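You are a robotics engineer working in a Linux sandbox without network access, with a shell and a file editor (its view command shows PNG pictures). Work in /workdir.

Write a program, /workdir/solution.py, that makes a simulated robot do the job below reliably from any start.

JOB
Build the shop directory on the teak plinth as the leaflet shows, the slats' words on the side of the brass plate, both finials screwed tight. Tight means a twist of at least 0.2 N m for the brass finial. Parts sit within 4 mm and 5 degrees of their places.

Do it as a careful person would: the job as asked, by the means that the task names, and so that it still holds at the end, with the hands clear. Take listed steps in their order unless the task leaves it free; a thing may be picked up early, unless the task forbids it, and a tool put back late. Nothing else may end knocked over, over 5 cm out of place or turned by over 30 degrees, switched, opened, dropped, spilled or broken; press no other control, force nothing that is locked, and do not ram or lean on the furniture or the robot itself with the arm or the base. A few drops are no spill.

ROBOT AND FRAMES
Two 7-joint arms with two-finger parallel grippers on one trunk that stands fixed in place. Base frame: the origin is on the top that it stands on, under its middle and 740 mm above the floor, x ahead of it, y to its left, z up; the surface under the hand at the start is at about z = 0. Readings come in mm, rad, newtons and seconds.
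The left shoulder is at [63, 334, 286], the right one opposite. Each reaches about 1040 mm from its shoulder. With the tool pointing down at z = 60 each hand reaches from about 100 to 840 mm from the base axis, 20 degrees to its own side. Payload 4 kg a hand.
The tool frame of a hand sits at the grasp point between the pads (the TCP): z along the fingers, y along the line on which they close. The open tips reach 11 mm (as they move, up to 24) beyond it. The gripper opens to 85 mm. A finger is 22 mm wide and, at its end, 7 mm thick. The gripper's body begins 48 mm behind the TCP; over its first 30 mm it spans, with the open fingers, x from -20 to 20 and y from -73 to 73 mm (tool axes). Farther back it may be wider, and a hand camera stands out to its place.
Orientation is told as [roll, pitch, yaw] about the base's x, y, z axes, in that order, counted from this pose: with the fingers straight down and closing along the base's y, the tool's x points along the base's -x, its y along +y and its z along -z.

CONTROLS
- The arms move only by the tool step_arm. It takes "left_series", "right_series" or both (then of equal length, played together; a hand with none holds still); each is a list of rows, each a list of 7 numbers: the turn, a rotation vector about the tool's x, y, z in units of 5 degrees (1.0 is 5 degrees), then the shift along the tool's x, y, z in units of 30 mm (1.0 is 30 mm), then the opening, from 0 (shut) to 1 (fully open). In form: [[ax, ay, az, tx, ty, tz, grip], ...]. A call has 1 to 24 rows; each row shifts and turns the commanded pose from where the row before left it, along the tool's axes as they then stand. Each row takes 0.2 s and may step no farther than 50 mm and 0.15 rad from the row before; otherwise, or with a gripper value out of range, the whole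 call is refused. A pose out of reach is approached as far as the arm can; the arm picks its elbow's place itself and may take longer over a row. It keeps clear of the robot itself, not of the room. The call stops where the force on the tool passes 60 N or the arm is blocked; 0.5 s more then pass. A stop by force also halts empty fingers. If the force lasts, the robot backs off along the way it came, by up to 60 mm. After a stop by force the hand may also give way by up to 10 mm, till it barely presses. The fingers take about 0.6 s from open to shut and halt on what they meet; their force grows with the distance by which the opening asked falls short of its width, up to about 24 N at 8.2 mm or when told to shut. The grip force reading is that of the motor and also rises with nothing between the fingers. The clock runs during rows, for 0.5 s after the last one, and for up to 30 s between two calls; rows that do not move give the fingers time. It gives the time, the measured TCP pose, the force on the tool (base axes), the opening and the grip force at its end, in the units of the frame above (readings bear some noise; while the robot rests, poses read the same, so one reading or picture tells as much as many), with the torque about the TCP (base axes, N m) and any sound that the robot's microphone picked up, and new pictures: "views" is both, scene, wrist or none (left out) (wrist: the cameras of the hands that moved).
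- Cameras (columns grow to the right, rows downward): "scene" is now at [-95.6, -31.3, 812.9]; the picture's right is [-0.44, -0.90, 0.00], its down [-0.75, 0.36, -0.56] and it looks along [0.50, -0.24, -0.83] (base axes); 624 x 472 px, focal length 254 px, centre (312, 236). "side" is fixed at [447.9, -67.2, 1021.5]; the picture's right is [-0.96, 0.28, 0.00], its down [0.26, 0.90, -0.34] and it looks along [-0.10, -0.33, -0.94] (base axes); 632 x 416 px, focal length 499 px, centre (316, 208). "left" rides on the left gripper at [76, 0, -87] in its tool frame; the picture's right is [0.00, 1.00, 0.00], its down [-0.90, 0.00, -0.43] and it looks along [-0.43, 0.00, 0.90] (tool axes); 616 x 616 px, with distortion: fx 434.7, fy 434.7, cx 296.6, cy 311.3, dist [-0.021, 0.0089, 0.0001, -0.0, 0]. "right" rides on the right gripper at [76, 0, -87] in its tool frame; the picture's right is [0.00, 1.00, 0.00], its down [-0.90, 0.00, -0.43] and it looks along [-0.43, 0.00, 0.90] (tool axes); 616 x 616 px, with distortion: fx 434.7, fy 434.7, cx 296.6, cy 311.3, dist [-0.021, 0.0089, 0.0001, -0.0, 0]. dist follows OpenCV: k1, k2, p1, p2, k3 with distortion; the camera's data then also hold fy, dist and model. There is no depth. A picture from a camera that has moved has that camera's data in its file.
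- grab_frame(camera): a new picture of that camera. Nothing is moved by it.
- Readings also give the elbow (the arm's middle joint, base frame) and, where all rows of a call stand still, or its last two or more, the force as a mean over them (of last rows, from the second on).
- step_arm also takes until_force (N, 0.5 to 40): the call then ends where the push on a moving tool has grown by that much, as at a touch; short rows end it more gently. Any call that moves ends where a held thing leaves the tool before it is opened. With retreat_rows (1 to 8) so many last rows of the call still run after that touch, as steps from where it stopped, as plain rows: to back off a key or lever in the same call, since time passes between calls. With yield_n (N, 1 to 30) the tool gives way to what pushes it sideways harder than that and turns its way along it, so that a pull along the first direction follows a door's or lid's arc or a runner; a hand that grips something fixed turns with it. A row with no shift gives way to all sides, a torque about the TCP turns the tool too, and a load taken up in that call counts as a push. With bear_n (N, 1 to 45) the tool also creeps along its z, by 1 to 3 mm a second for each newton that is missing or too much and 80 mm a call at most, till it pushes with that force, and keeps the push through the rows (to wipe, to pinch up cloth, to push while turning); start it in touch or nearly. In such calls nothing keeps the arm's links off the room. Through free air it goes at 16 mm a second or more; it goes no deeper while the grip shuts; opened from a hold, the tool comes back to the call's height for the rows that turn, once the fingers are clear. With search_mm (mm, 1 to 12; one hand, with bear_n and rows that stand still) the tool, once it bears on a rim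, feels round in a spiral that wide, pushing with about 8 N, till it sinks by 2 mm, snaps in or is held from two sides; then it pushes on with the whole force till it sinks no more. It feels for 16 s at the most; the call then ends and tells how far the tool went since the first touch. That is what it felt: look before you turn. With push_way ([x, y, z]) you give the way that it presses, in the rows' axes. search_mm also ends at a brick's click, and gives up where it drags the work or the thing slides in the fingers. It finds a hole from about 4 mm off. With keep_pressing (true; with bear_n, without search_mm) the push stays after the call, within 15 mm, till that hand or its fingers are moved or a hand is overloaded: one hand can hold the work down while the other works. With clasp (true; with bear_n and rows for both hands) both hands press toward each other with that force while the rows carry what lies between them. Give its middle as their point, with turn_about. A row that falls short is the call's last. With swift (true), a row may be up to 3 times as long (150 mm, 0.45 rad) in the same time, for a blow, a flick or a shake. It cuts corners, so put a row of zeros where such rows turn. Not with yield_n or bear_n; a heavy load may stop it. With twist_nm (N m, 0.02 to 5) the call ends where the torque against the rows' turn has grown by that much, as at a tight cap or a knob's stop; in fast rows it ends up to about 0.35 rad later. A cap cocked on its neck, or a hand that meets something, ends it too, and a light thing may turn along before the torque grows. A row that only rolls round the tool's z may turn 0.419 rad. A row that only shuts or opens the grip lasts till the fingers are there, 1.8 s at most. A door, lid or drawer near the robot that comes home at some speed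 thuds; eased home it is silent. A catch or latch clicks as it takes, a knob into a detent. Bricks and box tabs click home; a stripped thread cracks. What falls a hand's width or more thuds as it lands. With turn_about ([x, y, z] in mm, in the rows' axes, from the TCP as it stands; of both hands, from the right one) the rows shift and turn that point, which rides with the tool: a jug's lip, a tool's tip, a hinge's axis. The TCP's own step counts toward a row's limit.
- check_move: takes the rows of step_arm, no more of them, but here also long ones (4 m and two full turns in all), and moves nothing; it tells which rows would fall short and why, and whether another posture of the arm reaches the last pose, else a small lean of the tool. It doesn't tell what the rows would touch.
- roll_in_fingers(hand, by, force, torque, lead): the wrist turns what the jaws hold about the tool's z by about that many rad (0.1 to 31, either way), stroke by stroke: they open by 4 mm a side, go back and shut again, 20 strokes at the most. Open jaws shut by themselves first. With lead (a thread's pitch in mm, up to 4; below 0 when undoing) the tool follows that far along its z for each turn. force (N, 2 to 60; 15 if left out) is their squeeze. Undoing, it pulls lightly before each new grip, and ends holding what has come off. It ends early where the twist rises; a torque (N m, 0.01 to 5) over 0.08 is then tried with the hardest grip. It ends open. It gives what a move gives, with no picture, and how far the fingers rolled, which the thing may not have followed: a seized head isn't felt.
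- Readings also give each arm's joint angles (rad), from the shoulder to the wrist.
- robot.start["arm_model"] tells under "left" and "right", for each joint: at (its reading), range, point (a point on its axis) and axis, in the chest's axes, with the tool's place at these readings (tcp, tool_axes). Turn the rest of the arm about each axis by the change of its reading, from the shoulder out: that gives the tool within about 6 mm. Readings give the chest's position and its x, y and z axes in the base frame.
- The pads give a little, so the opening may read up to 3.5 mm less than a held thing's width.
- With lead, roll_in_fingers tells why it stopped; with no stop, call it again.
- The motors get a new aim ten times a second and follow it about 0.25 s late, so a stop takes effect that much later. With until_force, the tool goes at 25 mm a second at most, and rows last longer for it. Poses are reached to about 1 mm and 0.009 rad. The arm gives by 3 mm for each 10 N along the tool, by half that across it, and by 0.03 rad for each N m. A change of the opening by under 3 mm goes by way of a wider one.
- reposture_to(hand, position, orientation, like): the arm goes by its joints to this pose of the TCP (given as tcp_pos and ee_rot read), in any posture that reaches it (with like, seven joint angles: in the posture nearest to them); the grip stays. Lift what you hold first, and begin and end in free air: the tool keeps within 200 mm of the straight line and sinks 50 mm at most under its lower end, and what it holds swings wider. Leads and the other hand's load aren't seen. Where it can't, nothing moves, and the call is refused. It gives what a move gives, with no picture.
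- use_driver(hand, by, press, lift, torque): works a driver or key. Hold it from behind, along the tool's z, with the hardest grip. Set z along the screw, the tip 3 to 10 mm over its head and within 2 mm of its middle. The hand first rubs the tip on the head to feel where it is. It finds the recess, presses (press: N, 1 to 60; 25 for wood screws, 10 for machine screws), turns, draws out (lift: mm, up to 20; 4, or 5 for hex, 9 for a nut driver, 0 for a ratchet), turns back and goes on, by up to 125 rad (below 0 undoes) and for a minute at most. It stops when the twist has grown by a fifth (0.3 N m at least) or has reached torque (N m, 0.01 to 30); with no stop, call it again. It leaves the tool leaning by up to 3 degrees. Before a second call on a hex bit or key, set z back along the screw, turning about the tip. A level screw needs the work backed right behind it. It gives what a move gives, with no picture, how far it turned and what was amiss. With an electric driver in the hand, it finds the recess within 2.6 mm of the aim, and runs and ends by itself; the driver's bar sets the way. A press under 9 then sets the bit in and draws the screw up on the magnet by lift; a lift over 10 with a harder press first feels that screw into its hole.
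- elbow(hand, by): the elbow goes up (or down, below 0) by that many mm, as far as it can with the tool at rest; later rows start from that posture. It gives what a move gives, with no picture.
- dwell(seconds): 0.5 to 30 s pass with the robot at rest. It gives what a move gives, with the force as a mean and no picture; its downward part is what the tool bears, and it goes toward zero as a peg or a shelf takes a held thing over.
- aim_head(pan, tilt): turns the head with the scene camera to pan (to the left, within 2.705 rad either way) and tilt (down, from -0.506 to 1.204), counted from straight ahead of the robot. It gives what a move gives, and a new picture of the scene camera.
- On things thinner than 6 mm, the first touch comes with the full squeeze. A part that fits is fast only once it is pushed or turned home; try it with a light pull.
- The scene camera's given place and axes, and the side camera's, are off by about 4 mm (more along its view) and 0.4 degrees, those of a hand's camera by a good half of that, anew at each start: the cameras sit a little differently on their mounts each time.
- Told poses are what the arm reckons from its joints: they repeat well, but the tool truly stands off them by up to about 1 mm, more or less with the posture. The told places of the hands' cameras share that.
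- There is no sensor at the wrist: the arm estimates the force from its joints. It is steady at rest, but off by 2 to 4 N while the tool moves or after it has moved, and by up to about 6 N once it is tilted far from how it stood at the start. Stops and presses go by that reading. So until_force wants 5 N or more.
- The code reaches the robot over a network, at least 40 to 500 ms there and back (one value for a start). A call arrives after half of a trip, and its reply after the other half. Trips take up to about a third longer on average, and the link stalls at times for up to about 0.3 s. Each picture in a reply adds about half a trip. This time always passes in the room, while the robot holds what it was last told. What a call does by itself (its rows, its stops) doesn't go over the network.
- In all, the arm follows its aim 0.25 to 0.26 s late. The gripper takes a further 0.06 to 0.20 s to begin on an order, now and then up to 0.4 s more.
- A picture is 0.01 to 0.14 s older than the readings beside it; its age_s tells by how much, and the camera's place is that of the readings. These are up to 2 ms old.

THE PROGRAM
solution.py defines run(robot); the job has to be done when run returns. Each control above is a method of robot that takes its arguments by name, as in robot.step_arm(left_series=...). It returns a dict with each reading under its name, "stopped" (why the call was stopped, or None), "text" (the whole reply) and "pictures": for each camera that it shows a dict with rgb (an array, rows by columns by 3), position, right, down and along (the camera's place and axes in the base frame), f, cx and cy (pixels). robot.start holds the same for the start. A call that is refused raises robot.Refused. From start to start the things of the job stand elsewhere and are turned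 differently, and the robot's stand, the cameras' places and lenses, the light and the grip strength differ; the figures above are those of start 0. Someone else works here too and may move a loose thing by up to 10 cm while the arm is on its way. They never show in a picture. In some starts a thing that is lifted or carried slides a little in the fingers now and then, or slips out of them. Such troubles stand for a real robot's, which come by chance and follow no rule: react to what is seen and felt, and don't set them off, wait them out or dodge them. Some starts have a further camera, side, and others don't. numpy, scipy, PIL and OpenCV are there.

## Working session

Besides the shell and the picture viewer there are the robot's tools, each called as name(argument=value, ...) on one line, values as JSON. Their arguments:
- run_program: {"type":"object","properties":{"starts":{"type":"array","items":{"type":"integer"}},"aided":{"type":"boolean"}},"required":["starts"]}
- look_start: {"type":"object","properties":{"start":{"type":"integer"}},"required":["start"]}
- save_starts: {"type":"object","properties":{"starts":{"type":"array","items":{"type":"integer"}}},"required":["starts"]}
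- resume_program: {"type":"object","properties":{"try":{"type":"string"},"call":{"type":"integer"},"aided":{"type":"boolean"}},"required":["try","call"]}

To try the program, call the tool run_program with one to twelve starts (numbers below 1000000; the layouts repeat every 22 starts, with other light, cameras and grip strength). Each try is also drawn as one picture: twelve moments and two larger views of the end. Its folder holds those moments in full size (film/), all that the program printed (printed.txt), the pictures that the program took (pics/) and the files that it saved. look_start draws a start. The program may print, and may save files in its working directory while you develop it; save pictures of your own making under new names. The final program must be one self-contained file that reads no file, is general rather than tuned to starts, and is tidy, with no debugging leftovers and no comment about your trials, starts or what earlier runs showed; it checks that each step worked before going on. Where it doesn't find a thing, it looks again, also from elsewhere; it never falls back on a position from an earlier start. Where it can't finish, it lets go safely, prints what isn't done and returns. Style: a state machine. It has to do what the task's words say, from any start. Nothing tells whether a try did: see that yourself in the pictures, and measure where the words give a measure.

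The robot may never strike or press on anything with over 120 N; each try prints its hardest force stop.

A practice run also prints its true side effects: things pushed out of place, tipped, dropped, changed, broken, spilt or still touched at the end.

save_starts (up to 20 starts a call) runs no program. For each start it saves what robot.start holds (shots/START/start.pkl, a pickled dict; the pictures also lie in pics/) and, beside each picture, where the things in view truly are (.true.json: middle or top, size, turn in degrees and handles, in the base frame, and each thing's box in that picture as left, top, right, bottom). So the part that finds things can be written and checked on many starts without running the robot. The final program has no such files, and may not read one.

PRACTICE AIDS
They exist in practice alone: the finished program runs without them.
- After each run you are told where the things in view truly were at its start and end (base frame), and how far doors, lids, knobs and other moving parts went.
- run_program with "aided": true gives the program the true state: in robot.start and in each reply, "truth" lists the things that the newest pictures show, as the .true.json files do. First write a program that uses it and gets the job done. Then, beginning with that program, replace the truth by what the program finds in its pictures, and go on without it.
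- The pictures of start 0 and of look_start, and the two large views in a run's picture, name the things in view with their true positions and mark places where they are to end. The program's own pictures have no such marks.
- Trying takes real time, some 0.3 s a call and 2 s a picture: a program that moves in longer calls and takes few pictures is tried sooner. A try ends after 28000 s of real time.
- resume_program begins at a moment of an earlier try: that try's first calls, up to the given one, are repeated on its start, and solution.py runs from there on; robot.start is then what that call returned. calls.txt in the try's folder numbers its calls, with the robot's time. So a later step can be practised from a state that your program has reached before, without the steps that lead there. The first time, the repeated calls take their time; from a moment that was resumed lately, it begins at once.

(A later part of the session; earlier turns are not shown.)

```bash
cd /workdir && cat src/h_work.py
```

```text
# ---------------------------------------------------------------- looking and handling

PARKS = {"left": (-50, 150, 470), "right": (-45, 430, 380)}
SURVEY_BEARINGS = {"left": (-65,), "right": (60, 22, -16, -55, -95)}
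TABLE_MIDDLE, TABLE_RADIUS = vec(280, -330, 0), 680.0
APPROACH, LIFT, LEEWAY, RUN_UP = 60.0, 40.0, 40.0, 24.0
MOST_LEAN = math.radians(55)
LOWEST_TOOL = 112.0


def viewpoint(point, side, slant, distance):
    """The tool's pose that shows a point from a side; with a negative slant the hand is on the point's side of it."""
    tool = tool_down((0, 0, 0), side + math.pi * (slant < 0), CAMERA_TILT - slant - 0.1)
    eye = point + distance * (math.sin(abs(slant)) * direction(side) + math.cos(slant) * UP)
    return tool.shifted(eye - tool @ CAMERA_MOUNT.p)


def approach_opening(part, grasp, pose):
    return part.width(grasp) + (18 if pose.tilt < 0.05 else 26)


def loose_grasps(part, relief):
    """All grasps across the part as it lies that leave the hand room, each with a cost and the part's pose."""
    long = np.eye(3)[part.size.argmax()]
    offsets = (0, -20, 20, -42, 42, -56, 56, -66, 66) if part.size.max() > 100 else (0,)
    for pose, axis, sign in itertools.product(part.guises(part.pose), np.flatnonzero(part.size < 50), (1, -1)):
        across, down = sign * np.eye(3)[axis], -pose.R[2]
        if abs(across @ down) > 0.75:
            continue
        for lean, offset, depth in itertools.product((0, -0.35, 0.35, -0.66, 0.66, -0.91, 0.91), offsets, (10, 4, 0)):
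            along = turn(across * lean) @ unit(down - across * (across @ down))
            grasp = Pose(long * offset, np.column_stack([np.cross(across, along), across, along]))
            grasp = grasp.backed(tip_reach(part.width(grasp)) - depth)
            rise = max(0.0, 0.8 - relief.hand_gap(pose @ grasp, part.width(grasp))) / (along @ down)
            grasp = grasp.backed(rise)
            x, _, z = (grasp.inverse() @ part.bulk).T
            bitten = tip_reach(part.width(grasp)) - z[np.abs(x) < 18].min(initial=100)
            fouls = (z < -44) & (np.abs(x) < 26) | (z < -76) & (x > -57) & (x < 104)
            if (rise < 9 and bitten > 3.5 and not fouls.any() and (pose @ grasp).lean < MOST_LEAN
                    and relief.hand_gap(pose @ grasp, approach_opening(part, grasp, pose)) > 0.3
                    and relief.hand_gap((pose @ grasp).backed(APPROACH), FULL_OPENING) > 0):
                yield abs(offset) + 60 * abs(lean) + 3 * (10 - depth + rise), pose, grasp


class Workplace:
    """The two arms at the table, and what they know of it."""

    def __init__(self, robot):
        self.robot = robot
        self.left, self.right = self.arms = Arm(robot, "left"), Arm(robot, "right")
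        self.plinth = Plinth()
        self.rack, self.holder = Thing("slat rack", RACK_SIZE, "pine"), Thing("post holder", HOLDER_SIZE, "pine")
        self.posts = [Post("first post", -1), Post("second post", 1)]
        self.slats = [Slat(colour) for colour in SLAT_ORDER]
        self.rail = Rail()
        self.finials = [Finial("first finial", -1), Finial("second finial", 1)]
        self.parts = [*self.posts, *self.slats, self.rail, *self.finials]
        self.room = Room([self.plinth, self.rack, self.holder, *self.parts])
        for arm in self.arms:
            parked = self.parking(self.other(arm))
            hand = parked @ box([0, 50], [0], range(0, -310, -40))
            arm.neighbours = np.vstack([TRUNK, self.other(arm).forearm(parked), hand])

    def other(self, arm):
        return self.left if arm is self.right else self.right

    # Travelling

    def station(self, arm, degrees, radius, z, lean=0.0):
        bearing = math.radians(degrees)
        return tool_down(at_height(arm.shoulder + radius * direction(bearing), z), bearing, lean)

    def parking(self, arm):
        return self.station(arm, *PARKS[arm.side])

    def straighten(self, arm):
        arm.straighten(not arm.load and self.room.relief().gap(arm.pose @ hand_points(round(arm.opening)), 12.5) > 15)

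    def go(self, arm, goal):
        """Takes a hand to a pose, over all that stands in the way. Returns whether there was such a way.

        The left arm, whose elbow is near the wall, travels by its joints.
        """
        self.straighten(arm)
        relief = self.room.relief(without=[arm.load])
        plain = arm.plain(arm.aim) and arm.plain(goal) and abs(arm.joints[[2, 4]]).max() < 1.3
        if (arm is self.left or not plain) and arm.hop(goal, relief):
            return True
        for rank in range(3):
            routes = arm.routes(goal, relief)
            if rank < len(routes) and arm.cruise(routes[rank]):
                self.straighten(arm)
                return True
        return False

    def draw_back(self, arm):
        inward = unit(at_height(arm.shoulder - arm.aim.p, 0))
        any(self.go(arm, arm.aim.shifted(80 * turn(UP * yaw) @ inward + UP * rise))
            for rise in (80, 0) for yaw in (0, 1, -1, math.pi))

    def start_afresh(self, arm):
        """Takes a hand to its parking place, if it can by the joints."""
        if not arm.hop(self.parking(arm), self.room.relief(without=[arm.load])):
            self.go(arm, self.parking(arm))

    def travel(self, arm, goal):
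        """Takes a hand to a pose, if need be by a detour."""
        for remedy in (self.draw_back, self.start_afresh):
            if self.go(arm, goal):
                return
            remedy(arm)
        if not self.go(arm, goal):
            raise Trouble(f"the {arm.side} arm finds no way to {np.round(goal.p)}")

    def park(self, arm):
        if norm(arm.pose.p - self.parking(arm).p) > 20:
            self.travel(arm, self.parking(arm))

    def make_way_for(self, arm):
        self.park(self.other(arm))

    def nearer_arms(self, point):
        tool = tool_down(at_height(point, max(point[2], 40)), heading(point - self.right.shoulder))
        return [self.right, self.left] if self.right.reaches(tool, 1) or point[1] < -350 else [self.left, self.right]

    # Looking

    def survey(self):
        """Views of the whole table from high up."""
        views = []
        for arm in self.arms:
            pictures = []
            if arm.mount is not None:
                self.make_way_for(arm)
            arm.set_opening(FULL_OPENING)
            for degrees in SURVEY_BEARINGS[arm.side]:
                if self.go(arm, self.station(arm, degrees, 340, 450, 0.6)):
                    pictures.append(arm.picture())
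            if arm.mount is None:
                arm.calibrate(pictures)
            views += [arm.look(picture) for picture in pictures]
            self.park(arm)
        for view in views:
            self.room.absorb(view)
        self.room.outline_table()
        return views

    def look_at(self, thing, point, side, slant, distance, suits):
        """A view of a point from as nearly the given side, slant and distance as can be had, or None.

        suits tells whether a line from the point to the camera will do.
        """
        relief, sights, hand = self.room.relief(), self.room.relief(without=[thing]), hand_points(85)
        arms, refusals = self.nearer_arms(point), 0
        options = itertools.product((0, 1), np.arange(-9, 9) * 0.35, (slant, slant - 0.2, -min(slant, 0.5)),
                                    (1, 1.25, 1.6))
        for index, aside, tip, scale in sorted(options, key=lambda o: (
                3 * o[0] + abs(o[1]) + 0.5 * (o[2] != slant) + 0.3 * (o[2] < 0) + 1.5 * o[3])):
            arm, tool = arms[index], viewpoint(point, side + aside, tip, scale * distance)
            eye = tool @ CAMERA_MOUNT.p
            if (suits(eye - point) and arm.reaches(tool, 0.5) and arm.leeway(tool) > LEEWAY and refusals < 12
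                    and relief.gap(tool @ hand, 17.5) > 20 and sights.in_sight(point, eye)):
                self.make_way_for(arm)
                arm.set_opening(FULL_OPENING)
                if self.go(arm, tool):
                    view = arm.look()
                    self.room.absorb(view)
                    for part in self.parts:
                        if part.fitted and thing is self.plinth:
                            view.hide(part.pose @ corners(part.size + 4))
                    return view
                refusals += 1
        return None

    def close_views(self, thing, pose, aside):
        """Up to two views of a thing, from well apart as seen along its length, turned aside from the usual ones."""
        point, views = thing.focus(pose), []
        along = at_height(pose.R[:, thing.size.argmax()], 0) * (thing.size.max() > 100)
        across = np.eye(3) - np.outer(along, along)

        def suits(sight):
            return all(angle_between(across @ sight, across @ (view.camera.p - point)) > 0.45 for view in views)

        for side, slant, distance in thing.viewing(pose, heading(point - self.nearer_arms(point)[0].shoulder)):
            views += filter(None, [self.look_at(thing, point, side + aside, slant, distance, suits)])
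        return views

    def best_fit(self, views, thing, guess):
        """The merit and the pose of the best fit at a guess or, failing that, around it."""
        fits = [thing.refine(views, guess)]
        if fits[0][0] < thing.sure or norm(fits[0][1].p - guess.p) > 12:
            fits += [thing.refine(views, seed) for seed in candidates(views, thing, guess.p, 170, self.room)[:4]]
        return max((fit for fit in fits if not self.room.taken(thing, fit[1])), key=lambda fit: fit[0],
                   default=(0.0, guess))

    def sight(self, thing, guess):
        """Looks closely for a thing near a guess. Returns the views that showed it, or None."""
        for aside in (0, 0.5, -0.5):
            views = self.close_views(thing, guess, aside)
            merit, pose = self.best_fit(views, thing, guess) if views else (0.0, guess)
            as_viewed = norm(thing.focus(pose) - thing.focus(guess)) < 50 and abs(pose.top[2]) == abs(guess.top[2])
            if merit > thing.sure and as_viewed:
                thing.adopt(pose)
                self.room.explain(thing)
                return views
            if merit < 0.6 * thing.sure:
                break
            guess = pose
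        return None

    def locate(self, thing, *guesses):
        """Finds a thing where it is expected, or else anywhere on the table. Returns the views that showed it."""
        def surveyed():
            yield from candidates(self.survey(), thing, TABLE_MIDDLE, TABLE_RADIUS, self.room)[:4]

        for guess in itertools.chain(filter(None, [*guesses, thing.pose]), surveyed()):
            views = self.sight(thing, guess)
            if views:
                return views
        raise Trouble(f"the {thing.name} is nowhere to be seen")

    def store_of(self, part):
        return {Post: self.holder, Slat: self.rack}.get(type(part))

    def take_stock(self, but=None):
        """Surveys the table and notes roughly where each loose thing is."""
        views = self.survey()
        things = [self.rack, self.holder, *(part for part in self.parts if not part.fitted and part is not but)]
        for thing in things:
            thing.pose = None
        for thing in things if self.plinth.pose else [self.plinth, *things]:
            store = self.store_of(thing)
            area = (store.pose.p, store.size.max() / 2) if store and store.pose else (TABLE_MIDDLE, TABLE_RADIUS)
            for pose in (candidates(views, thing, *area, self.room, thing.rests[:1])
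                         or candidates(views, thing, TABLE_MIDDLE, TABLE_RADIUS, self.room))[:1]:
                thing.adopt(pose, self.plinth.pose)
                self.room.explain(thing)

    # Planning

    def fitting_end(self, grasp, home):
        """The tool's pose at which the part is let go: a slat drops the last of the way down its grooves."""
        end = self.plinth.pose @ home @ grasp
        return Pose(at_height(end.p, max(end.p[2], LOWEST_TOOL)), end.R)

    def fitting_grasps(self, part, pose, relief, spare):
        """The grasps with which the right hand could take the part from a pose to its home, the best first."""
        arm, plans = self.right, []
        for rank, grasp in enumerate(part.grasps if pose.R[2, 2] > 0.985 else []):
            tool = pose @ grasp
            if (all(arm.reaches(way, spare) and arm.leeway(way) > spare * LEEWAY
                    for way in (tool, tool.backed(APPROACH), tool.shifted(UP * LIFT)))
                    and relief.hand_gap(tool, approach_opening(part, grasp, pose)) > 0.3
                    and relief.hand_gap(tool.backed(APPROACH), FULL_OPENING) > 0):
                ends = [(home, self.fitting_end(grasp, home)) for home in part.homes()]
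                rolls = [(abs(arm.roll(end) - part.best_roll), home) for home, end in ends if arm.reaches(end)]
                for roll, home in sorted(rolls, key=lambda entry: entry[0])[:1]:
                    plans.append((part.grasp_cost(rank) + 0.2 * (roll + abs(arm.roll(tool))), grasp, home))
        return [(grasp, home) for _, grasp, home in sorted(plans, key=lambda plan: plan[0])]

    def plan_fitting(self, part):
        """A grasp and a home pose for fitting the part straight from where it is, or None."""
        self.make_way_for(self.right)
        for grasp, home in self.fitting_grasps(part, part.pose, self.room.relief(without=[part]), 0)[:6]:
            tool, end = part.pose @ grasp, self.fitting_end(grasp, home)
            if self.right.allows_tour([tool.backed(APPROACH), tool, tool.shifted(UP * LIFT)],
                                      [Pose(at_height(end.p, max(end.p[2] + 40, 260)), end.R), end]):
                return grasp, home
        return None

    def resting_places(self, arm, part, grasp, ups, relief, start):
        """Where an arm could set down a part that it has by a grasp, with one of the ups pointing up.

        The places with ample room to spare come first.
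        """
        attitudes = [turn_onto(up, UP) for up in ups if Pose(R=turn_onto(up, UP) @ grasp.R).lean < MOST_LEAN]
        spots = sorted(self.room.open_spots(relief), key=lambda spot: (
            0.3 * norm(spot[0] - start) + 0.2 * norm(spot[0] - self.plinth.pose.p) - 2 * min(spot[1], 110)))
        for spare, (spot, _), attitude in itertools.product((1, 0.5), spots, attitudes):
            margin = 25 * spare
            lowest = (part.resting(spot, 0, attitude) @ grasp @ hand_points(round(part.width(grasp))))[:, 2].min()
            poses = [part.resting(spot, k * math.pi / 8, attitude, max(0.0, 1 - lowest)) for k in range(16)]
            poses = [pose for pose in poses if relief.gap(pose @ part.bulk, margin) > -1]
            for pose in sorted(poses, key=lambda pose: abs(arm.roll(pose @ grasp))):
                tool = pose @ grasp
                if (all(arm.reaches(way, spare) and arm.leeway(way) > spare * LEEWAY
                        and relief.gap(way @ hand_points(opening), margin) > -1
                        for way, opening in ((tool, 50), (tool.backed(APPROACH), 85)))
                        and (pose.R[2, 2] < 0.99 or self.fitting_grasps(part, pose, relief, spare))):
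                    yield pose
                    break

    def picks(self, part, relief):
        """The ways in which either arm could pick the part up, the easiest first."""
        options = [(cost + 12 * abs(arm.roll(pose @ grasp)) + 80 * rank
                    + 2 * max(0, 60 - arm.leeway(pose @ grasp)), arm, pose, grasp)
                   for cost, pose, grasp in loose_grasps(part, relief)
                   for rank, arm in enumerate(self.nearer_arms(pose.p))
                   if arm.reaches(pose @ grasp) and arm.reaches((pose @ grasp).backed(APPROACH))]
        return [option[1:] for option in sorted(options, key=lambda option: option[0])]

    @staticmethod
    def setting_down(tool):
        return [tool.shifted(UP * LIFT), tool, tool.backed(APPROACH)]

    def can_pick(self, arm, tool, *then):
        self.make_way_for(arm)
        return arm.allows_tour([tool.backed(APPROACH), tool, tool.shifted(UP * LIFT)], *then)

    # Handling

    def pick(self, arm, part, grasp):
        """Takes a last look from above the part, takes hold of it and lifts it."""
        self.make_way_for(arm)
        arm.set_opening(FULL_OPENING)
        self.travel(arm, (part.pose @ grasp).backed(APPROACH))
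        views = [arm.look()]
        pose = part.polish(views, part.pose) if part.pose.tilt < 0.05 else part.pose
        if norm(pose.p - part.pose.p) > 6 or likeness(views, part, pose) < 0.12:
            raise Trouble(f"the {part.name} is no longer where it was")
        part.pose = pose
        arm.set_opening(approach_opening(part, grasp, pose))
        arm.move((pose @ grasp).backed(30))
        if arm.push(pose @ grasp, force=14, stride=5) > 3:
            raise Trouble(f"the fingers met something on their way to the {part.name}")
        arm.close_on(part, grasp)
        part.handled = True
        self.room.vacate(part)
        arm.move(arm.aim.shifted(UP * LIFT), stride=10)

    def put_down(self, arm, pose):
        part, tool = arm.load, arm.carrying(pose)
        self.travel(arm, tool.shifted(UP * 20))
        arm.push(tool.shifted(-UP), force=12)
        arm.let_go()
        arm.move(arm.aim.backed(APPROACH), stride=12)
        part.pose = part.resting(pose.p, 0, Pose(R=pose.R).levelled().R)

    def set_aside(self, arm):
        """Puts down what an arm holds: upright if it can, else as it is held, and at worst right where it is."""
        part, grasp = arm.load, arm.held.inverse()
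        relief = self.room.relief(without=[part])
        for up in (UP, part.pose.top):
            for pose in itertools.islice(self.resting_places(arm, part, grasp, [up], relief, arm.pose.p), 8):
                if arm.allows_tour(self.setting_down(pose @ grasp)):
                    return self.put_down(arm, pose)
        arm.push(Pose(at_height(arm.aim.p, 20), arm.aim.R), force=8)
        arm.let_go()
        arm.move(arm.aim.backed(APPROACH), stride=12)

    def relay(self, part, ups):
        """Moves a part with one hand so that one of the ups points up. Returns whether there was a way."""
        relief, start, refusals = self.room.relief(without=[part]), part.pose, 0
        for arm, pose, grasp in self.picks(part, relief):
            places = (place for place in self.resting_places(arm, part, grasp, ups, relief, start.p)
                      if norm(place.p - start.p) > 60 or place.R[2] @ start.R[2] < 0.99)
            for place in itertools.islice(places, 4):
                if refusals > 40 or not self.can_pick(arm, pose @ grasp):
                    refusals += 1
                    break
                if self.can_pick(arm, pose @ grasp, self.setting_down(place @ grasp)):
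                    part.pose = pose
                    self.pick(arm, part, grasp)
                    self.put_down(arm, place)
                    return True
                refusals += 1
        return False

    def shoves(self, part):
        """The ways to push a long part along its length until an end can be grasped: finger pose and shift."""
        start, relief = part.pose, self.room.relief(without=[part])
        channel = self.room.relief(without=[part, self.rack])
        along = unit(at_height(start.R[:, part.size.argmax()], 0))
        floor = RACK_FLOOR if self.rack.pose and self.rack.contains(start.p) else 0.0
        for distance, way in itertools.product((40, 80), (along, -along)):
            extent, shift = part.bulk @ start.R.T @ way, (distance + RUN_UP - 11) * way
            ahead = start.p + np.outer(extent.max() + np.linspace(10, distance + 10, 9), way)
            moved = copy.copy(part)
            moved.pose = start.shifted(distance * way)
            if not (self.room.could_rest(channel, ahead, 0).all() and channel.gap(ahead, 5) > 0
                    and self.picks(moved, relief)):
                continue
            for aside, side, lean in itertools.product((0, 2.5, -2.5), (0, math.pi), (0, 0.4)):
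                tip = start.p + (extent.min() - RUN_UP) * way + aside * np.cross(UP, way)
                tool = tool_down(tip, heading(way) + side, -lean * math.cos(side)).backed(tip_reach(0))
                tool = tool.shifted(UP * (max(start.p[2] - 4, floor + 2.5) - (tool @ hand_points(0))[:, 2].min()))
                if (min(relief.hand_gap(tool.backed(back), 0) for back in (0, APPROACH)) > 0.3
                        and all(channel.hand_gap(tool.shifted(t * shift), 0) > 0.3 for t in np.linspace(0, 1, 12))):
                    yield tool, shift

    def nudge(self, part):
        """Pushes a part that lies hemmed in to where it can be grasped. Returns whether there was a way."""
        options = [(arm, tool, shift) for tool, shift in self.shoves(part) for arm in self.arms
                   if arm.reaches(tool) and arm.reaches(tool.shifted(shift))]
        options.sort(key=lambda option: norm(option[2]) - min(LEEWAY, option[0].leeway(option[1])))
        for arm, tool, shift in options[:12]:
            self.make_way_for(arm)
            end = tool.shifted(shift)
            if arm.allows_tour([tool.backed(APPROACH), tool, end, end.backed(APPROACH)]):
                arm.set_opening(0)
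                self.travel(arm, tool.backed(APPROACH))
                arm.move(tool, stride=5, until_force=12)
                short = arm.push(end, force=8)
                part.pose = part.pose.shifted((norm(shift) - short - RUN_UP + 11) * unit(shift))
                loose = arm.aim.shifted(-5 * unit(shift))
                arm.move(loose, loose.backed(APPROACH), stride=10)
                return True
        return False

    def meetings(self, giver, taker, gives, takes, slat, relief):
        """Poses in the air at which both arms could hold a slat, their hands forming a V."""
        attitude = turn_onto(-unit(gives.R[:, 2] + takes.R[:, 2]), UP)
        options = []
        for place, yaw in itertools.product(box(range(160, 460, 40), range(-260, 60, 40), (110, 170, 230)), range(24)):
            pose = Pose(place, turn(UP * yaw * math.pi / 12) @ attitude)
            hands = (giver, pose @ gives), (taker, pose @ takes)
            apart = unit(giver.wrist(pose @ gives) - taker.wrist(pose @ takes)) @ unit(giver.shoulder - taker.shoulder)
            if apart > 0.5 and relief.gap(pose @ slat.bulk, 25) > 30 and all(
                    arm.reaches(way, 1) and relief.gap(way @ hand_points(50), 25) > 20
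                    for arm, tool in hands for way in (tool, tool.backed(APPROACH))):
                rolls = max(abs(arm.roll(tool)) for arm, tool in hands)
                options.append((rolls - 2 * apart + place[2] / 200 + norm(place - slat.pose.p) / 400, pose))
        return [pose for _, pose in sorted(options, key=lambda option: option[0])]

    def hand_over(self, slat):
        """Stands up a slat that lies on a face, by passing it from hand to hand. Returns whether there was a way."""
        relief = self.room.relief(without=[slat])
        picks = [(arm, grasp) for arm, _, grasp in self.picks(slat, relief)
                 if abs(grasp.R[2, 1]) > 0.9 and abs(grasp.R[1, 2]) > 0.9 and grasp.p[0] * grasp.R[0, 0] > 30]
        for giver, gives in picks[:12]:
            taker = self.other(giver)
            takes = tool_down((-46 * np.sign(gives.p[0]), 0, 23), math.pi * (gives.p[0] > 0))
            if not self.can_pick(giver, slat.pose @ gives):
                continue
            for meeting in self.meetings(giver, taker, gives, takes, slat, relief)[:30:3]:
                if (self.can_pick(giver, slat.pose @ gives, [meeting @ gives, (meeting @ gives).backed(APPROACH)])
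                        and taker.allows_tour([(meeting @ takes).backed(APPROACH), meeting @ takes])):
                    self.pick(giver, slat, gives)
                    self.travel(giver, meeting @ gives)
                    taker.set_opening(46)
                    self.travel(taker, (meeting @ takes).backed(APPROACH))
                    taker.move(meeting @ takes, stride=8, until_force=14)
                    taker.close_on(slat, takes)
                    giver.let_go()
                    giver.move(giver.aim.backed(APPROACH), stride=12)
                    taker.follow([], 1)
                    self.park(giver)
                    self.set_aside(taker)
                    return True
        return False
```

```bash
cd /workdir && cat src/i_job.py
```

```text
# ---------------------------------------------------------------- the job

MOST_TROUBLES, MOST_ROUNDS, MOST_STROKES = 8, 16, 15
FINIAL_TORQUE, THREAD_LEAD = 0.3, 1.0


class State(enum.Enum):
    TAKE_STOCK, FIND_PLINTH, CHOOSE, LOCATE, PLAN, REGRASP, FIT, SCREW, RECOVER, LEAVE, DONE = range(11)


class Job(Workplace):
    """The state machine: each state's method does one step and returns the next state."""

    def __init__(self, robot):
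        super().__init__(robot)
        self.part = self.plan = None
        self.stock_taken = False
        self.troubles = self.rounds = 0

    def run(self):
        state = State.TAKE_STOCK
        while state is not State.DONE:
            try:
                state = getattr(self, "on_" + state.name.lower())()
            except (Trouble, self.robot.Refused) as trouble:
                print(f"Trouble: {trouble}.")
                self.troubles += 1
                state = State.RECOVER if self.troubles <= MOST_TROUBLES else State.LEAVE

    def on_take_stock(self):
        self.take_stock(but=self.part)
        self.stock_taken = True
        return State.FIND_PLINTH

    def on_find_plinth(self):
        views = self.locate(self.plinth)
        if not any(part.fitted for part in self.parts):
            front, back = (self.plinth.plate_share(views, side) for side in (-1, 1))
            if abs(front - back) < 0.15:
                raise Trouble("the brass plate does not show")
            if back > front:
                self.plinth.pose = self.plinth.pose @ Pose(R=HALF_TURN)
        self.move_fitted_parts()
        return State.CHOOSE

    def on_choose(self):
        part = next((part for part in self.parts if not part.fitted), None)
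        if part is not self.part:
            self.part, self.troubles, self.rounds = part, 0, 0
            if isinstance(part, Slat) and part.pose:
                part.adopt(part.pose, self.plinth.pose)
            if part is self.posts[0] and all(post.pose for post in self.posts):
                part.pose, self.posts[1].pose = sorted((post.pose for post in self.posts),
                                                       key=lambda pose: norm(pose.p - self.right.shoulder))
        return State.LOCATE if part else State.LEAVE

    def on_locate(self):
        self.rounds += 1
        if self.rounds > MOST_ROUNDS:
            return State.LEAVE
        part, home = self.part, self.plinth.pose @ self.part.home
        by_home = part.pose and 15 < norm(part.pose.p - home.p) and norm((part.pose.p - home.p)[:2]) < 40
        expected = part.pose
        views = self.locate(part, home if by_home else None)
        if expected and self.store_of(part) and not part.handled and norm(part.pose.p - expected.p) > 25:
            return State.TAKE_STOCK
        if part.sits(self.plinth.pose.inverse() @ part.pose):
            part.fitted, part.pose = True, Pose(home.p, part.pose.R)
            print(f"The {part.name} is in place.")
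            return State.CHOOSE
        if isinstance(part, Slat):
            part.read &= bool(expected and norm(part.pose.p - expected.p) < 15 and part.pose.angle_to(expected) < 0.3)
            part.read_words(views)
        return State.SCREW if isinstance(part, Finial) and norm(part.pose.p - home.p) < 13 else State.PLAN

    def on_plan(self):
        part = self.part
        self.plan = self.plan_fitting(part)
        if self.plan and isinstance(part, Slat) and not part.read:
            return State.PLAN if self.read_words(part) else State.REGRASP
        return State.FIT if self.plan else State.REGRASP

    def on_regrasp(self):
        part = self.part
        if not (self.relay(part, [UP]) or isinstance(part, Slat) and self.hand_over(part)
                or self.relay(part, part.halfway_ups) or self.relay(part, [part.pose.top])
                or not isinstance(part, Finial) and self.nudge(part)):
            raise Trouble(f"no hand can get at the {part.name}")
        return State.LOCATE

    def on_fit(self):
        part, (grasp, home) = self.part, self.plan
        self.pick(self.right, part, grasp)
        fit = {Post: self.fit_post, Slat: self.fit_slat, Rail: self.fit_rail, Finial: self.fit_finial}[type(part)]
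        return fit(part, home)

    def on_screw(self):
        """Each stroke starts with the wrist wound back, so that the elbow need not swing."""
        arm, finial = self.right, self.part
        place = at_height(finial.pose.p, (self.plinth.pose @ finial.home).p[2] + 16.5)
        tool, stopped = tool_down(place, heading(place - arm.shoulder) + finial.best_roll), None
        if not arm.load:
            self.make_way_for(arm)
            arm.set_opening(48)
            self.travel(arm, tool.backed(APPROACH))
            arm.move(tool, stride=8, until_force=14)
        arm.load = None
        for _ in range(MOST_STROKES):
            stopped = arm.roll_screw(max(0.5, arm.roll(arm.pose) + finial.best_roll), FINIAL_TORQUE, THREAD_LEAD)
            if stopped:
                break
            arm.roll_to(tool)
            arm.straighten(clear=False)
        arm.set_opening(48)
        arm.move(arm.aim.backed(APPROACH))
        finial.pose, finial.tight = self.plinth.pose @ finial.home, "torque asked for" in (stopped or "")
        if not finial.tight:
            raise Trouble(f"the {finial.name} did not screw on ({stopped})")
        return State.LOCATE

    def on_recover(self):
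        for arm in self.arms:
            self.free_hand(arm)
        return State.FIND_PLINTH if self.stock_taken else State.TAKE_STOCK

    def on_leave(self):
        for step, arm in itertools.product((self.free_hand, self.park), self.arms):
            try:
                step(arm)
            except (Trouble, self.robot.Refused) as trouble:
                print(f"Trouble while leaving: {trouble}.")
        missing = [part.name for part in self.parts if not part.fitted]
        print(f"Not done: {', '.join(missing)}." if missing else "The directory is built.")
        return State.DONE

    # Steps shared by the states

    def move_fitted_parts(self):
        for part in self.parts:
            if part.fitted:
                part.pose = self.plinth.pose @ part.home

    def free_hand(self, arm):
        """Draws a hand back from whatever it was doing, and puts down what it holds."""
        if arm.load:
            arm.move(arm.aim.shifted(UP * 10), stride=10)
            self.set_aside(arm)
        else:
            arm.set_opening(max(arm.opening + 6, 20))
            if self.room.relief().gap(arm.pose @ hand_points(85), 17.5) < 20:
                arm.move(arm.aim.backed(40), stride=12)

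    def read_words(self, slat):
        """Looks at a slat's faces until one shows its words. Returns whether one did."""
        for _ in range(2):
            front = -slat.pose.R[:, 1]
            view = self.look_at(slat, slat.pose.p, heading(front), 0.9, 220, lambda sight: slat.legible(sight, front))
            if view:
                slat.pose = slat.polish([view], slat.pose)
                slat.read_words([view])
            if slat.read or not view:
                break
        return slat.read

    def measure_load(self, views):
        """Corrects how the right hand is believed to hold its load, and leaves the load out of the views."""
        arm = self.right
        held, share = arm.load.in_hand([view.from_tool() for view in views], arm.held)
        if share < 0.4:
            raise Trouble(f"the {arm.load.name} does not sit in the fingers as it should")
        arm.held = held
        for view in views:
            view.hide(view.tool @ held @ corners(arm.load.size + 2))
        return share

    def measure_socket(self, views, post):
        """The plinth's pose, shifted so that a post's socket is where the right hand's camera shows it."""
        pose, share = fit_edges(views, PLINTH_EDGES, self.plinth.pose, (2, 2, 0, 0, 0, 0.01))
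        if share < 0.3:
            raise Trouble("the plinth is no longer where it was")
        self.plinth.pose = pose
        return fit_edges(views, SOCKET_EDGES[self.posts.index(post)], pose, (0.5, 0.5, 0, 0, 0, 0), (3, 2, 2))[0]

    def measure_frame(self, view, part, edges):
        """The plinth's pose, shifted so that a fitted part is where the right hand's camera shows it."""
        expected = self.plinth.pose @ part.home
        seen, share = fit_edges([view], edges, expected, (2, 2, 0.3, 0, 0, 0.003), (8, 5, 3, 2, 2))
        if share < 0.45:
            raise Trouble(f"the {part.name} is no longer where it was")
        return self.plinth.pose.shifted(seen.p - expected.p)

    def peck(self, touch, underside, misses, depth):
        """Tries the load around the pose where it would just touch, until it sinks in. Returns whether it did."""
        arm = self.right
        for miss in misses:
            arm.steer(touch.shifted(miss + UP * 4), arm.held @ (-UP * underside))
            arm.push(arm.aim.shifted(-UP * (depth + 9)), force=8, stride=1.5)
            if arm.pose.p[2] < touch.p[2] - depth:
                return True
            arm.rise_to(touch.p[2] + 4)
        return False

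    def let_go_at_home(self, part, home, clear):
        self.right.let_go()
        part.pose = self.plinth.pose @ home
        self.right.rise_to(clear, stride=15)
        return State.LOCATE

    def fit_post(self, post, home):
        arm = self.right
        self.travel(arm, arm.carrying(self.plinth.pose @ home).shifted(UP * (SOCKET_DEPTH + 50)))
        arm.held = post.slid(arm.look().from_tool(), arm.held)
        for rings in (1, 2, 2):
            hover = arm.carrying(self.plinth.pose @ home).shifted(UP * (SOCKET_DEPTH + 30))
            to_camera, views = unit(at_height(hover.R[:, 0], 0)), []
            for shift in (-10, -3, 4):
                arm.move(hover.shifted(shift * to_camera), stride=8)
                views.append(arm.look())
            self.measure_load(views)
            seat = arm.carrying(self.measure_socket(views, post) @ home).shifted(0.3 * to_camera)
            if (self.peck(seat.shifted(UP * SOCKET_DEPTH), POST_SIZE[2] / 2, hexagons(1.3, rings), 4)
                    and arm.push(Pose(at_height(arm.aim.p, seat.p[2] - 5), arm.aim.R), force=12) < 11):
                return self.let_go_at_home(post, home, seat.p[2] + 78)
            arm.rise_to(hover.p[2])
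        raise Trouble(f"the {post.name} does not go into its socket")

    def fit_slat(self, slat, home):
        """Puts the end away from the camera in first and eases that post aside, which makes room for the other."""
        arm = self.right
        side = np.sign(arm.held.inverse().p[0])
        mouth = Pose((0, 0, FRAME_TOP + SLAT_SIZE[2] / 2))
        self.travel(arm, arm.carrying(self.plinth.pose @ mouth.shifted(UP * 32)))
        view = arm.look()
        self.measure_load([view])
        if arm.carrying(self.plinth.pose @ home).lean > 0.2:
            raise Trouble(f"the {slat.name} has swung in the fingers")
        frame = self.measure_frame(view, self.posts[int(side > 0)], POST_TOP_EDGES)

        def tool(x, z, pitch=0.0):
            first_end = vec(-side * SLAT_SIZE[0] / 2, 0, FRAME_TOP)
            pose = mouth.turned([0, -side * pitch, 0], first_end).shifted(vec(side * x, 0, z))
            return arm.carrying(frame @ pose)

        arm.move(tool(2.5, 26, 0.07), tool(2.5, 4, 0.07), stride=8)
        arm.move(tool(2.5, -5, 0.07), tool(-1.8, -5, 0.07), tool(-1.8, -5), tool(0, -8), stride=2)
        seat = arm.carrying(frame @ home)
        if arm.push(tool(0, -20), force=10) > 3 or arm.push(
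                Pose(at_height(seat.p, max(seat.p[2] - 1, LOWEST_TOOL)), seat.R), force=12, stride=5) > 6:
            arm.rise_to(270)
            raise Trouble(f"the {slat.name} does not go into the grooves")
        return self.let_go_at_home(slat, home, 270)

    def fit_rail(self, rail, home):
        arm = self.right
        for miss in ((0, 0, 0), (0, 0, 0), (0, 0, 0.01), (0, 0, -0.01), (1.2, 0, 0), (-1.2, 0, 0)):
            above = arm.carrying(self.plinth.pose @ home).shifted(UP * (STUD_LENGTH + 20))
            near = self.posts[int((self.plinth.pose.inverse() @ above).R[0, 0] > 0)]
            self.travel(arm, above.shifted(40 * above.R[:, 1]))
            view = arm.look()
            self.measure_load([view])
            frame = self.measure_frame(view, near, POST_TOP_EDGES)
            seat = arm.carrying(frame.turned(UP * miss[2], frame @ near.home.p).shifted(miss[0] * frame.R[:, 0]) @ home)
            tips = seat.shifted(UP * (STUD_LENGTH + 3))
            arm.move(tips.shifted(UP * 10), tips, stride=10)
            if arm.push(tips.shifted(-UP * 10), force=8, stride=2) < 2:
                if arm.push(seat.shifted(-UP * 3), force=10) < 6:
                    return self.let_go_at_home(rail, home, 290)
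            arm.rise_to(above.p[2])
        raise Trouble("the top rail does not go over the studs")

    def fit_finial(self, finial, home):
        """Sets it on its stud, over which it sinks a little before the thread takes.

        A touch on the rail beside the stud tells how far it hangs out of the fingers.
        """
        arm, stud = self.right, Stud()
        expected = self.plinth.pose @ Pose(home.p + UP * (stud.size[2] - FINIAL_SIZE[2]) / 2)
        inward = unit(at_height(self.plinth.pose.p - expected.p, 0))
        for _ in range(2):
            seat = arm.carrying(self.plinth.pose @ home)
            self.travel(arm, seat.shifted(UP * 35 - 25 * seat.R[:, 0]))
            seen = stud.find([arm.look()], expected)
            if seen is None:
                raise Trouble(f"the stud for the {finial.name} is no longer where it was")
            arm.move(seat.shifted(UP * 35 + 35 * inward), seat.shifted(UP * 15 + 35 * inward), stride=12)
            arm.push(seat.shifted(-UP * 8 + 35 * inward), force=8, stride=1.5)
            hang = arm.pose.p[2] - seat.p[2]
            arm.rise_to(arm.pose.p[2] + 18)
            if not -4 < hang < 12:
                raise Trouble(f"the {finial.name} does not sit in the fingers as it should")
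            arm.held = arm.held.shifted(UP * hang)
            tip = arm.carrying(self.plinth.pose @ home).shifted(seen.p - expected.p + UP * stud.size[2])
            tip = tip.shifted(-0.9 * tip.R[:, 0])
            arm.move(tip.shifted(UP * 9))
            if self.peck(tip, FINIAL_SIZE[2] / 2, hexagons(1.8, 2), 2):
                return State.SCREW
            arm.rise_to(tip.p[2] + 25)
        raise Trouble(f"the {finial.name} does not go onto its stud")


def run(robot):
    Job(robot).run()
```

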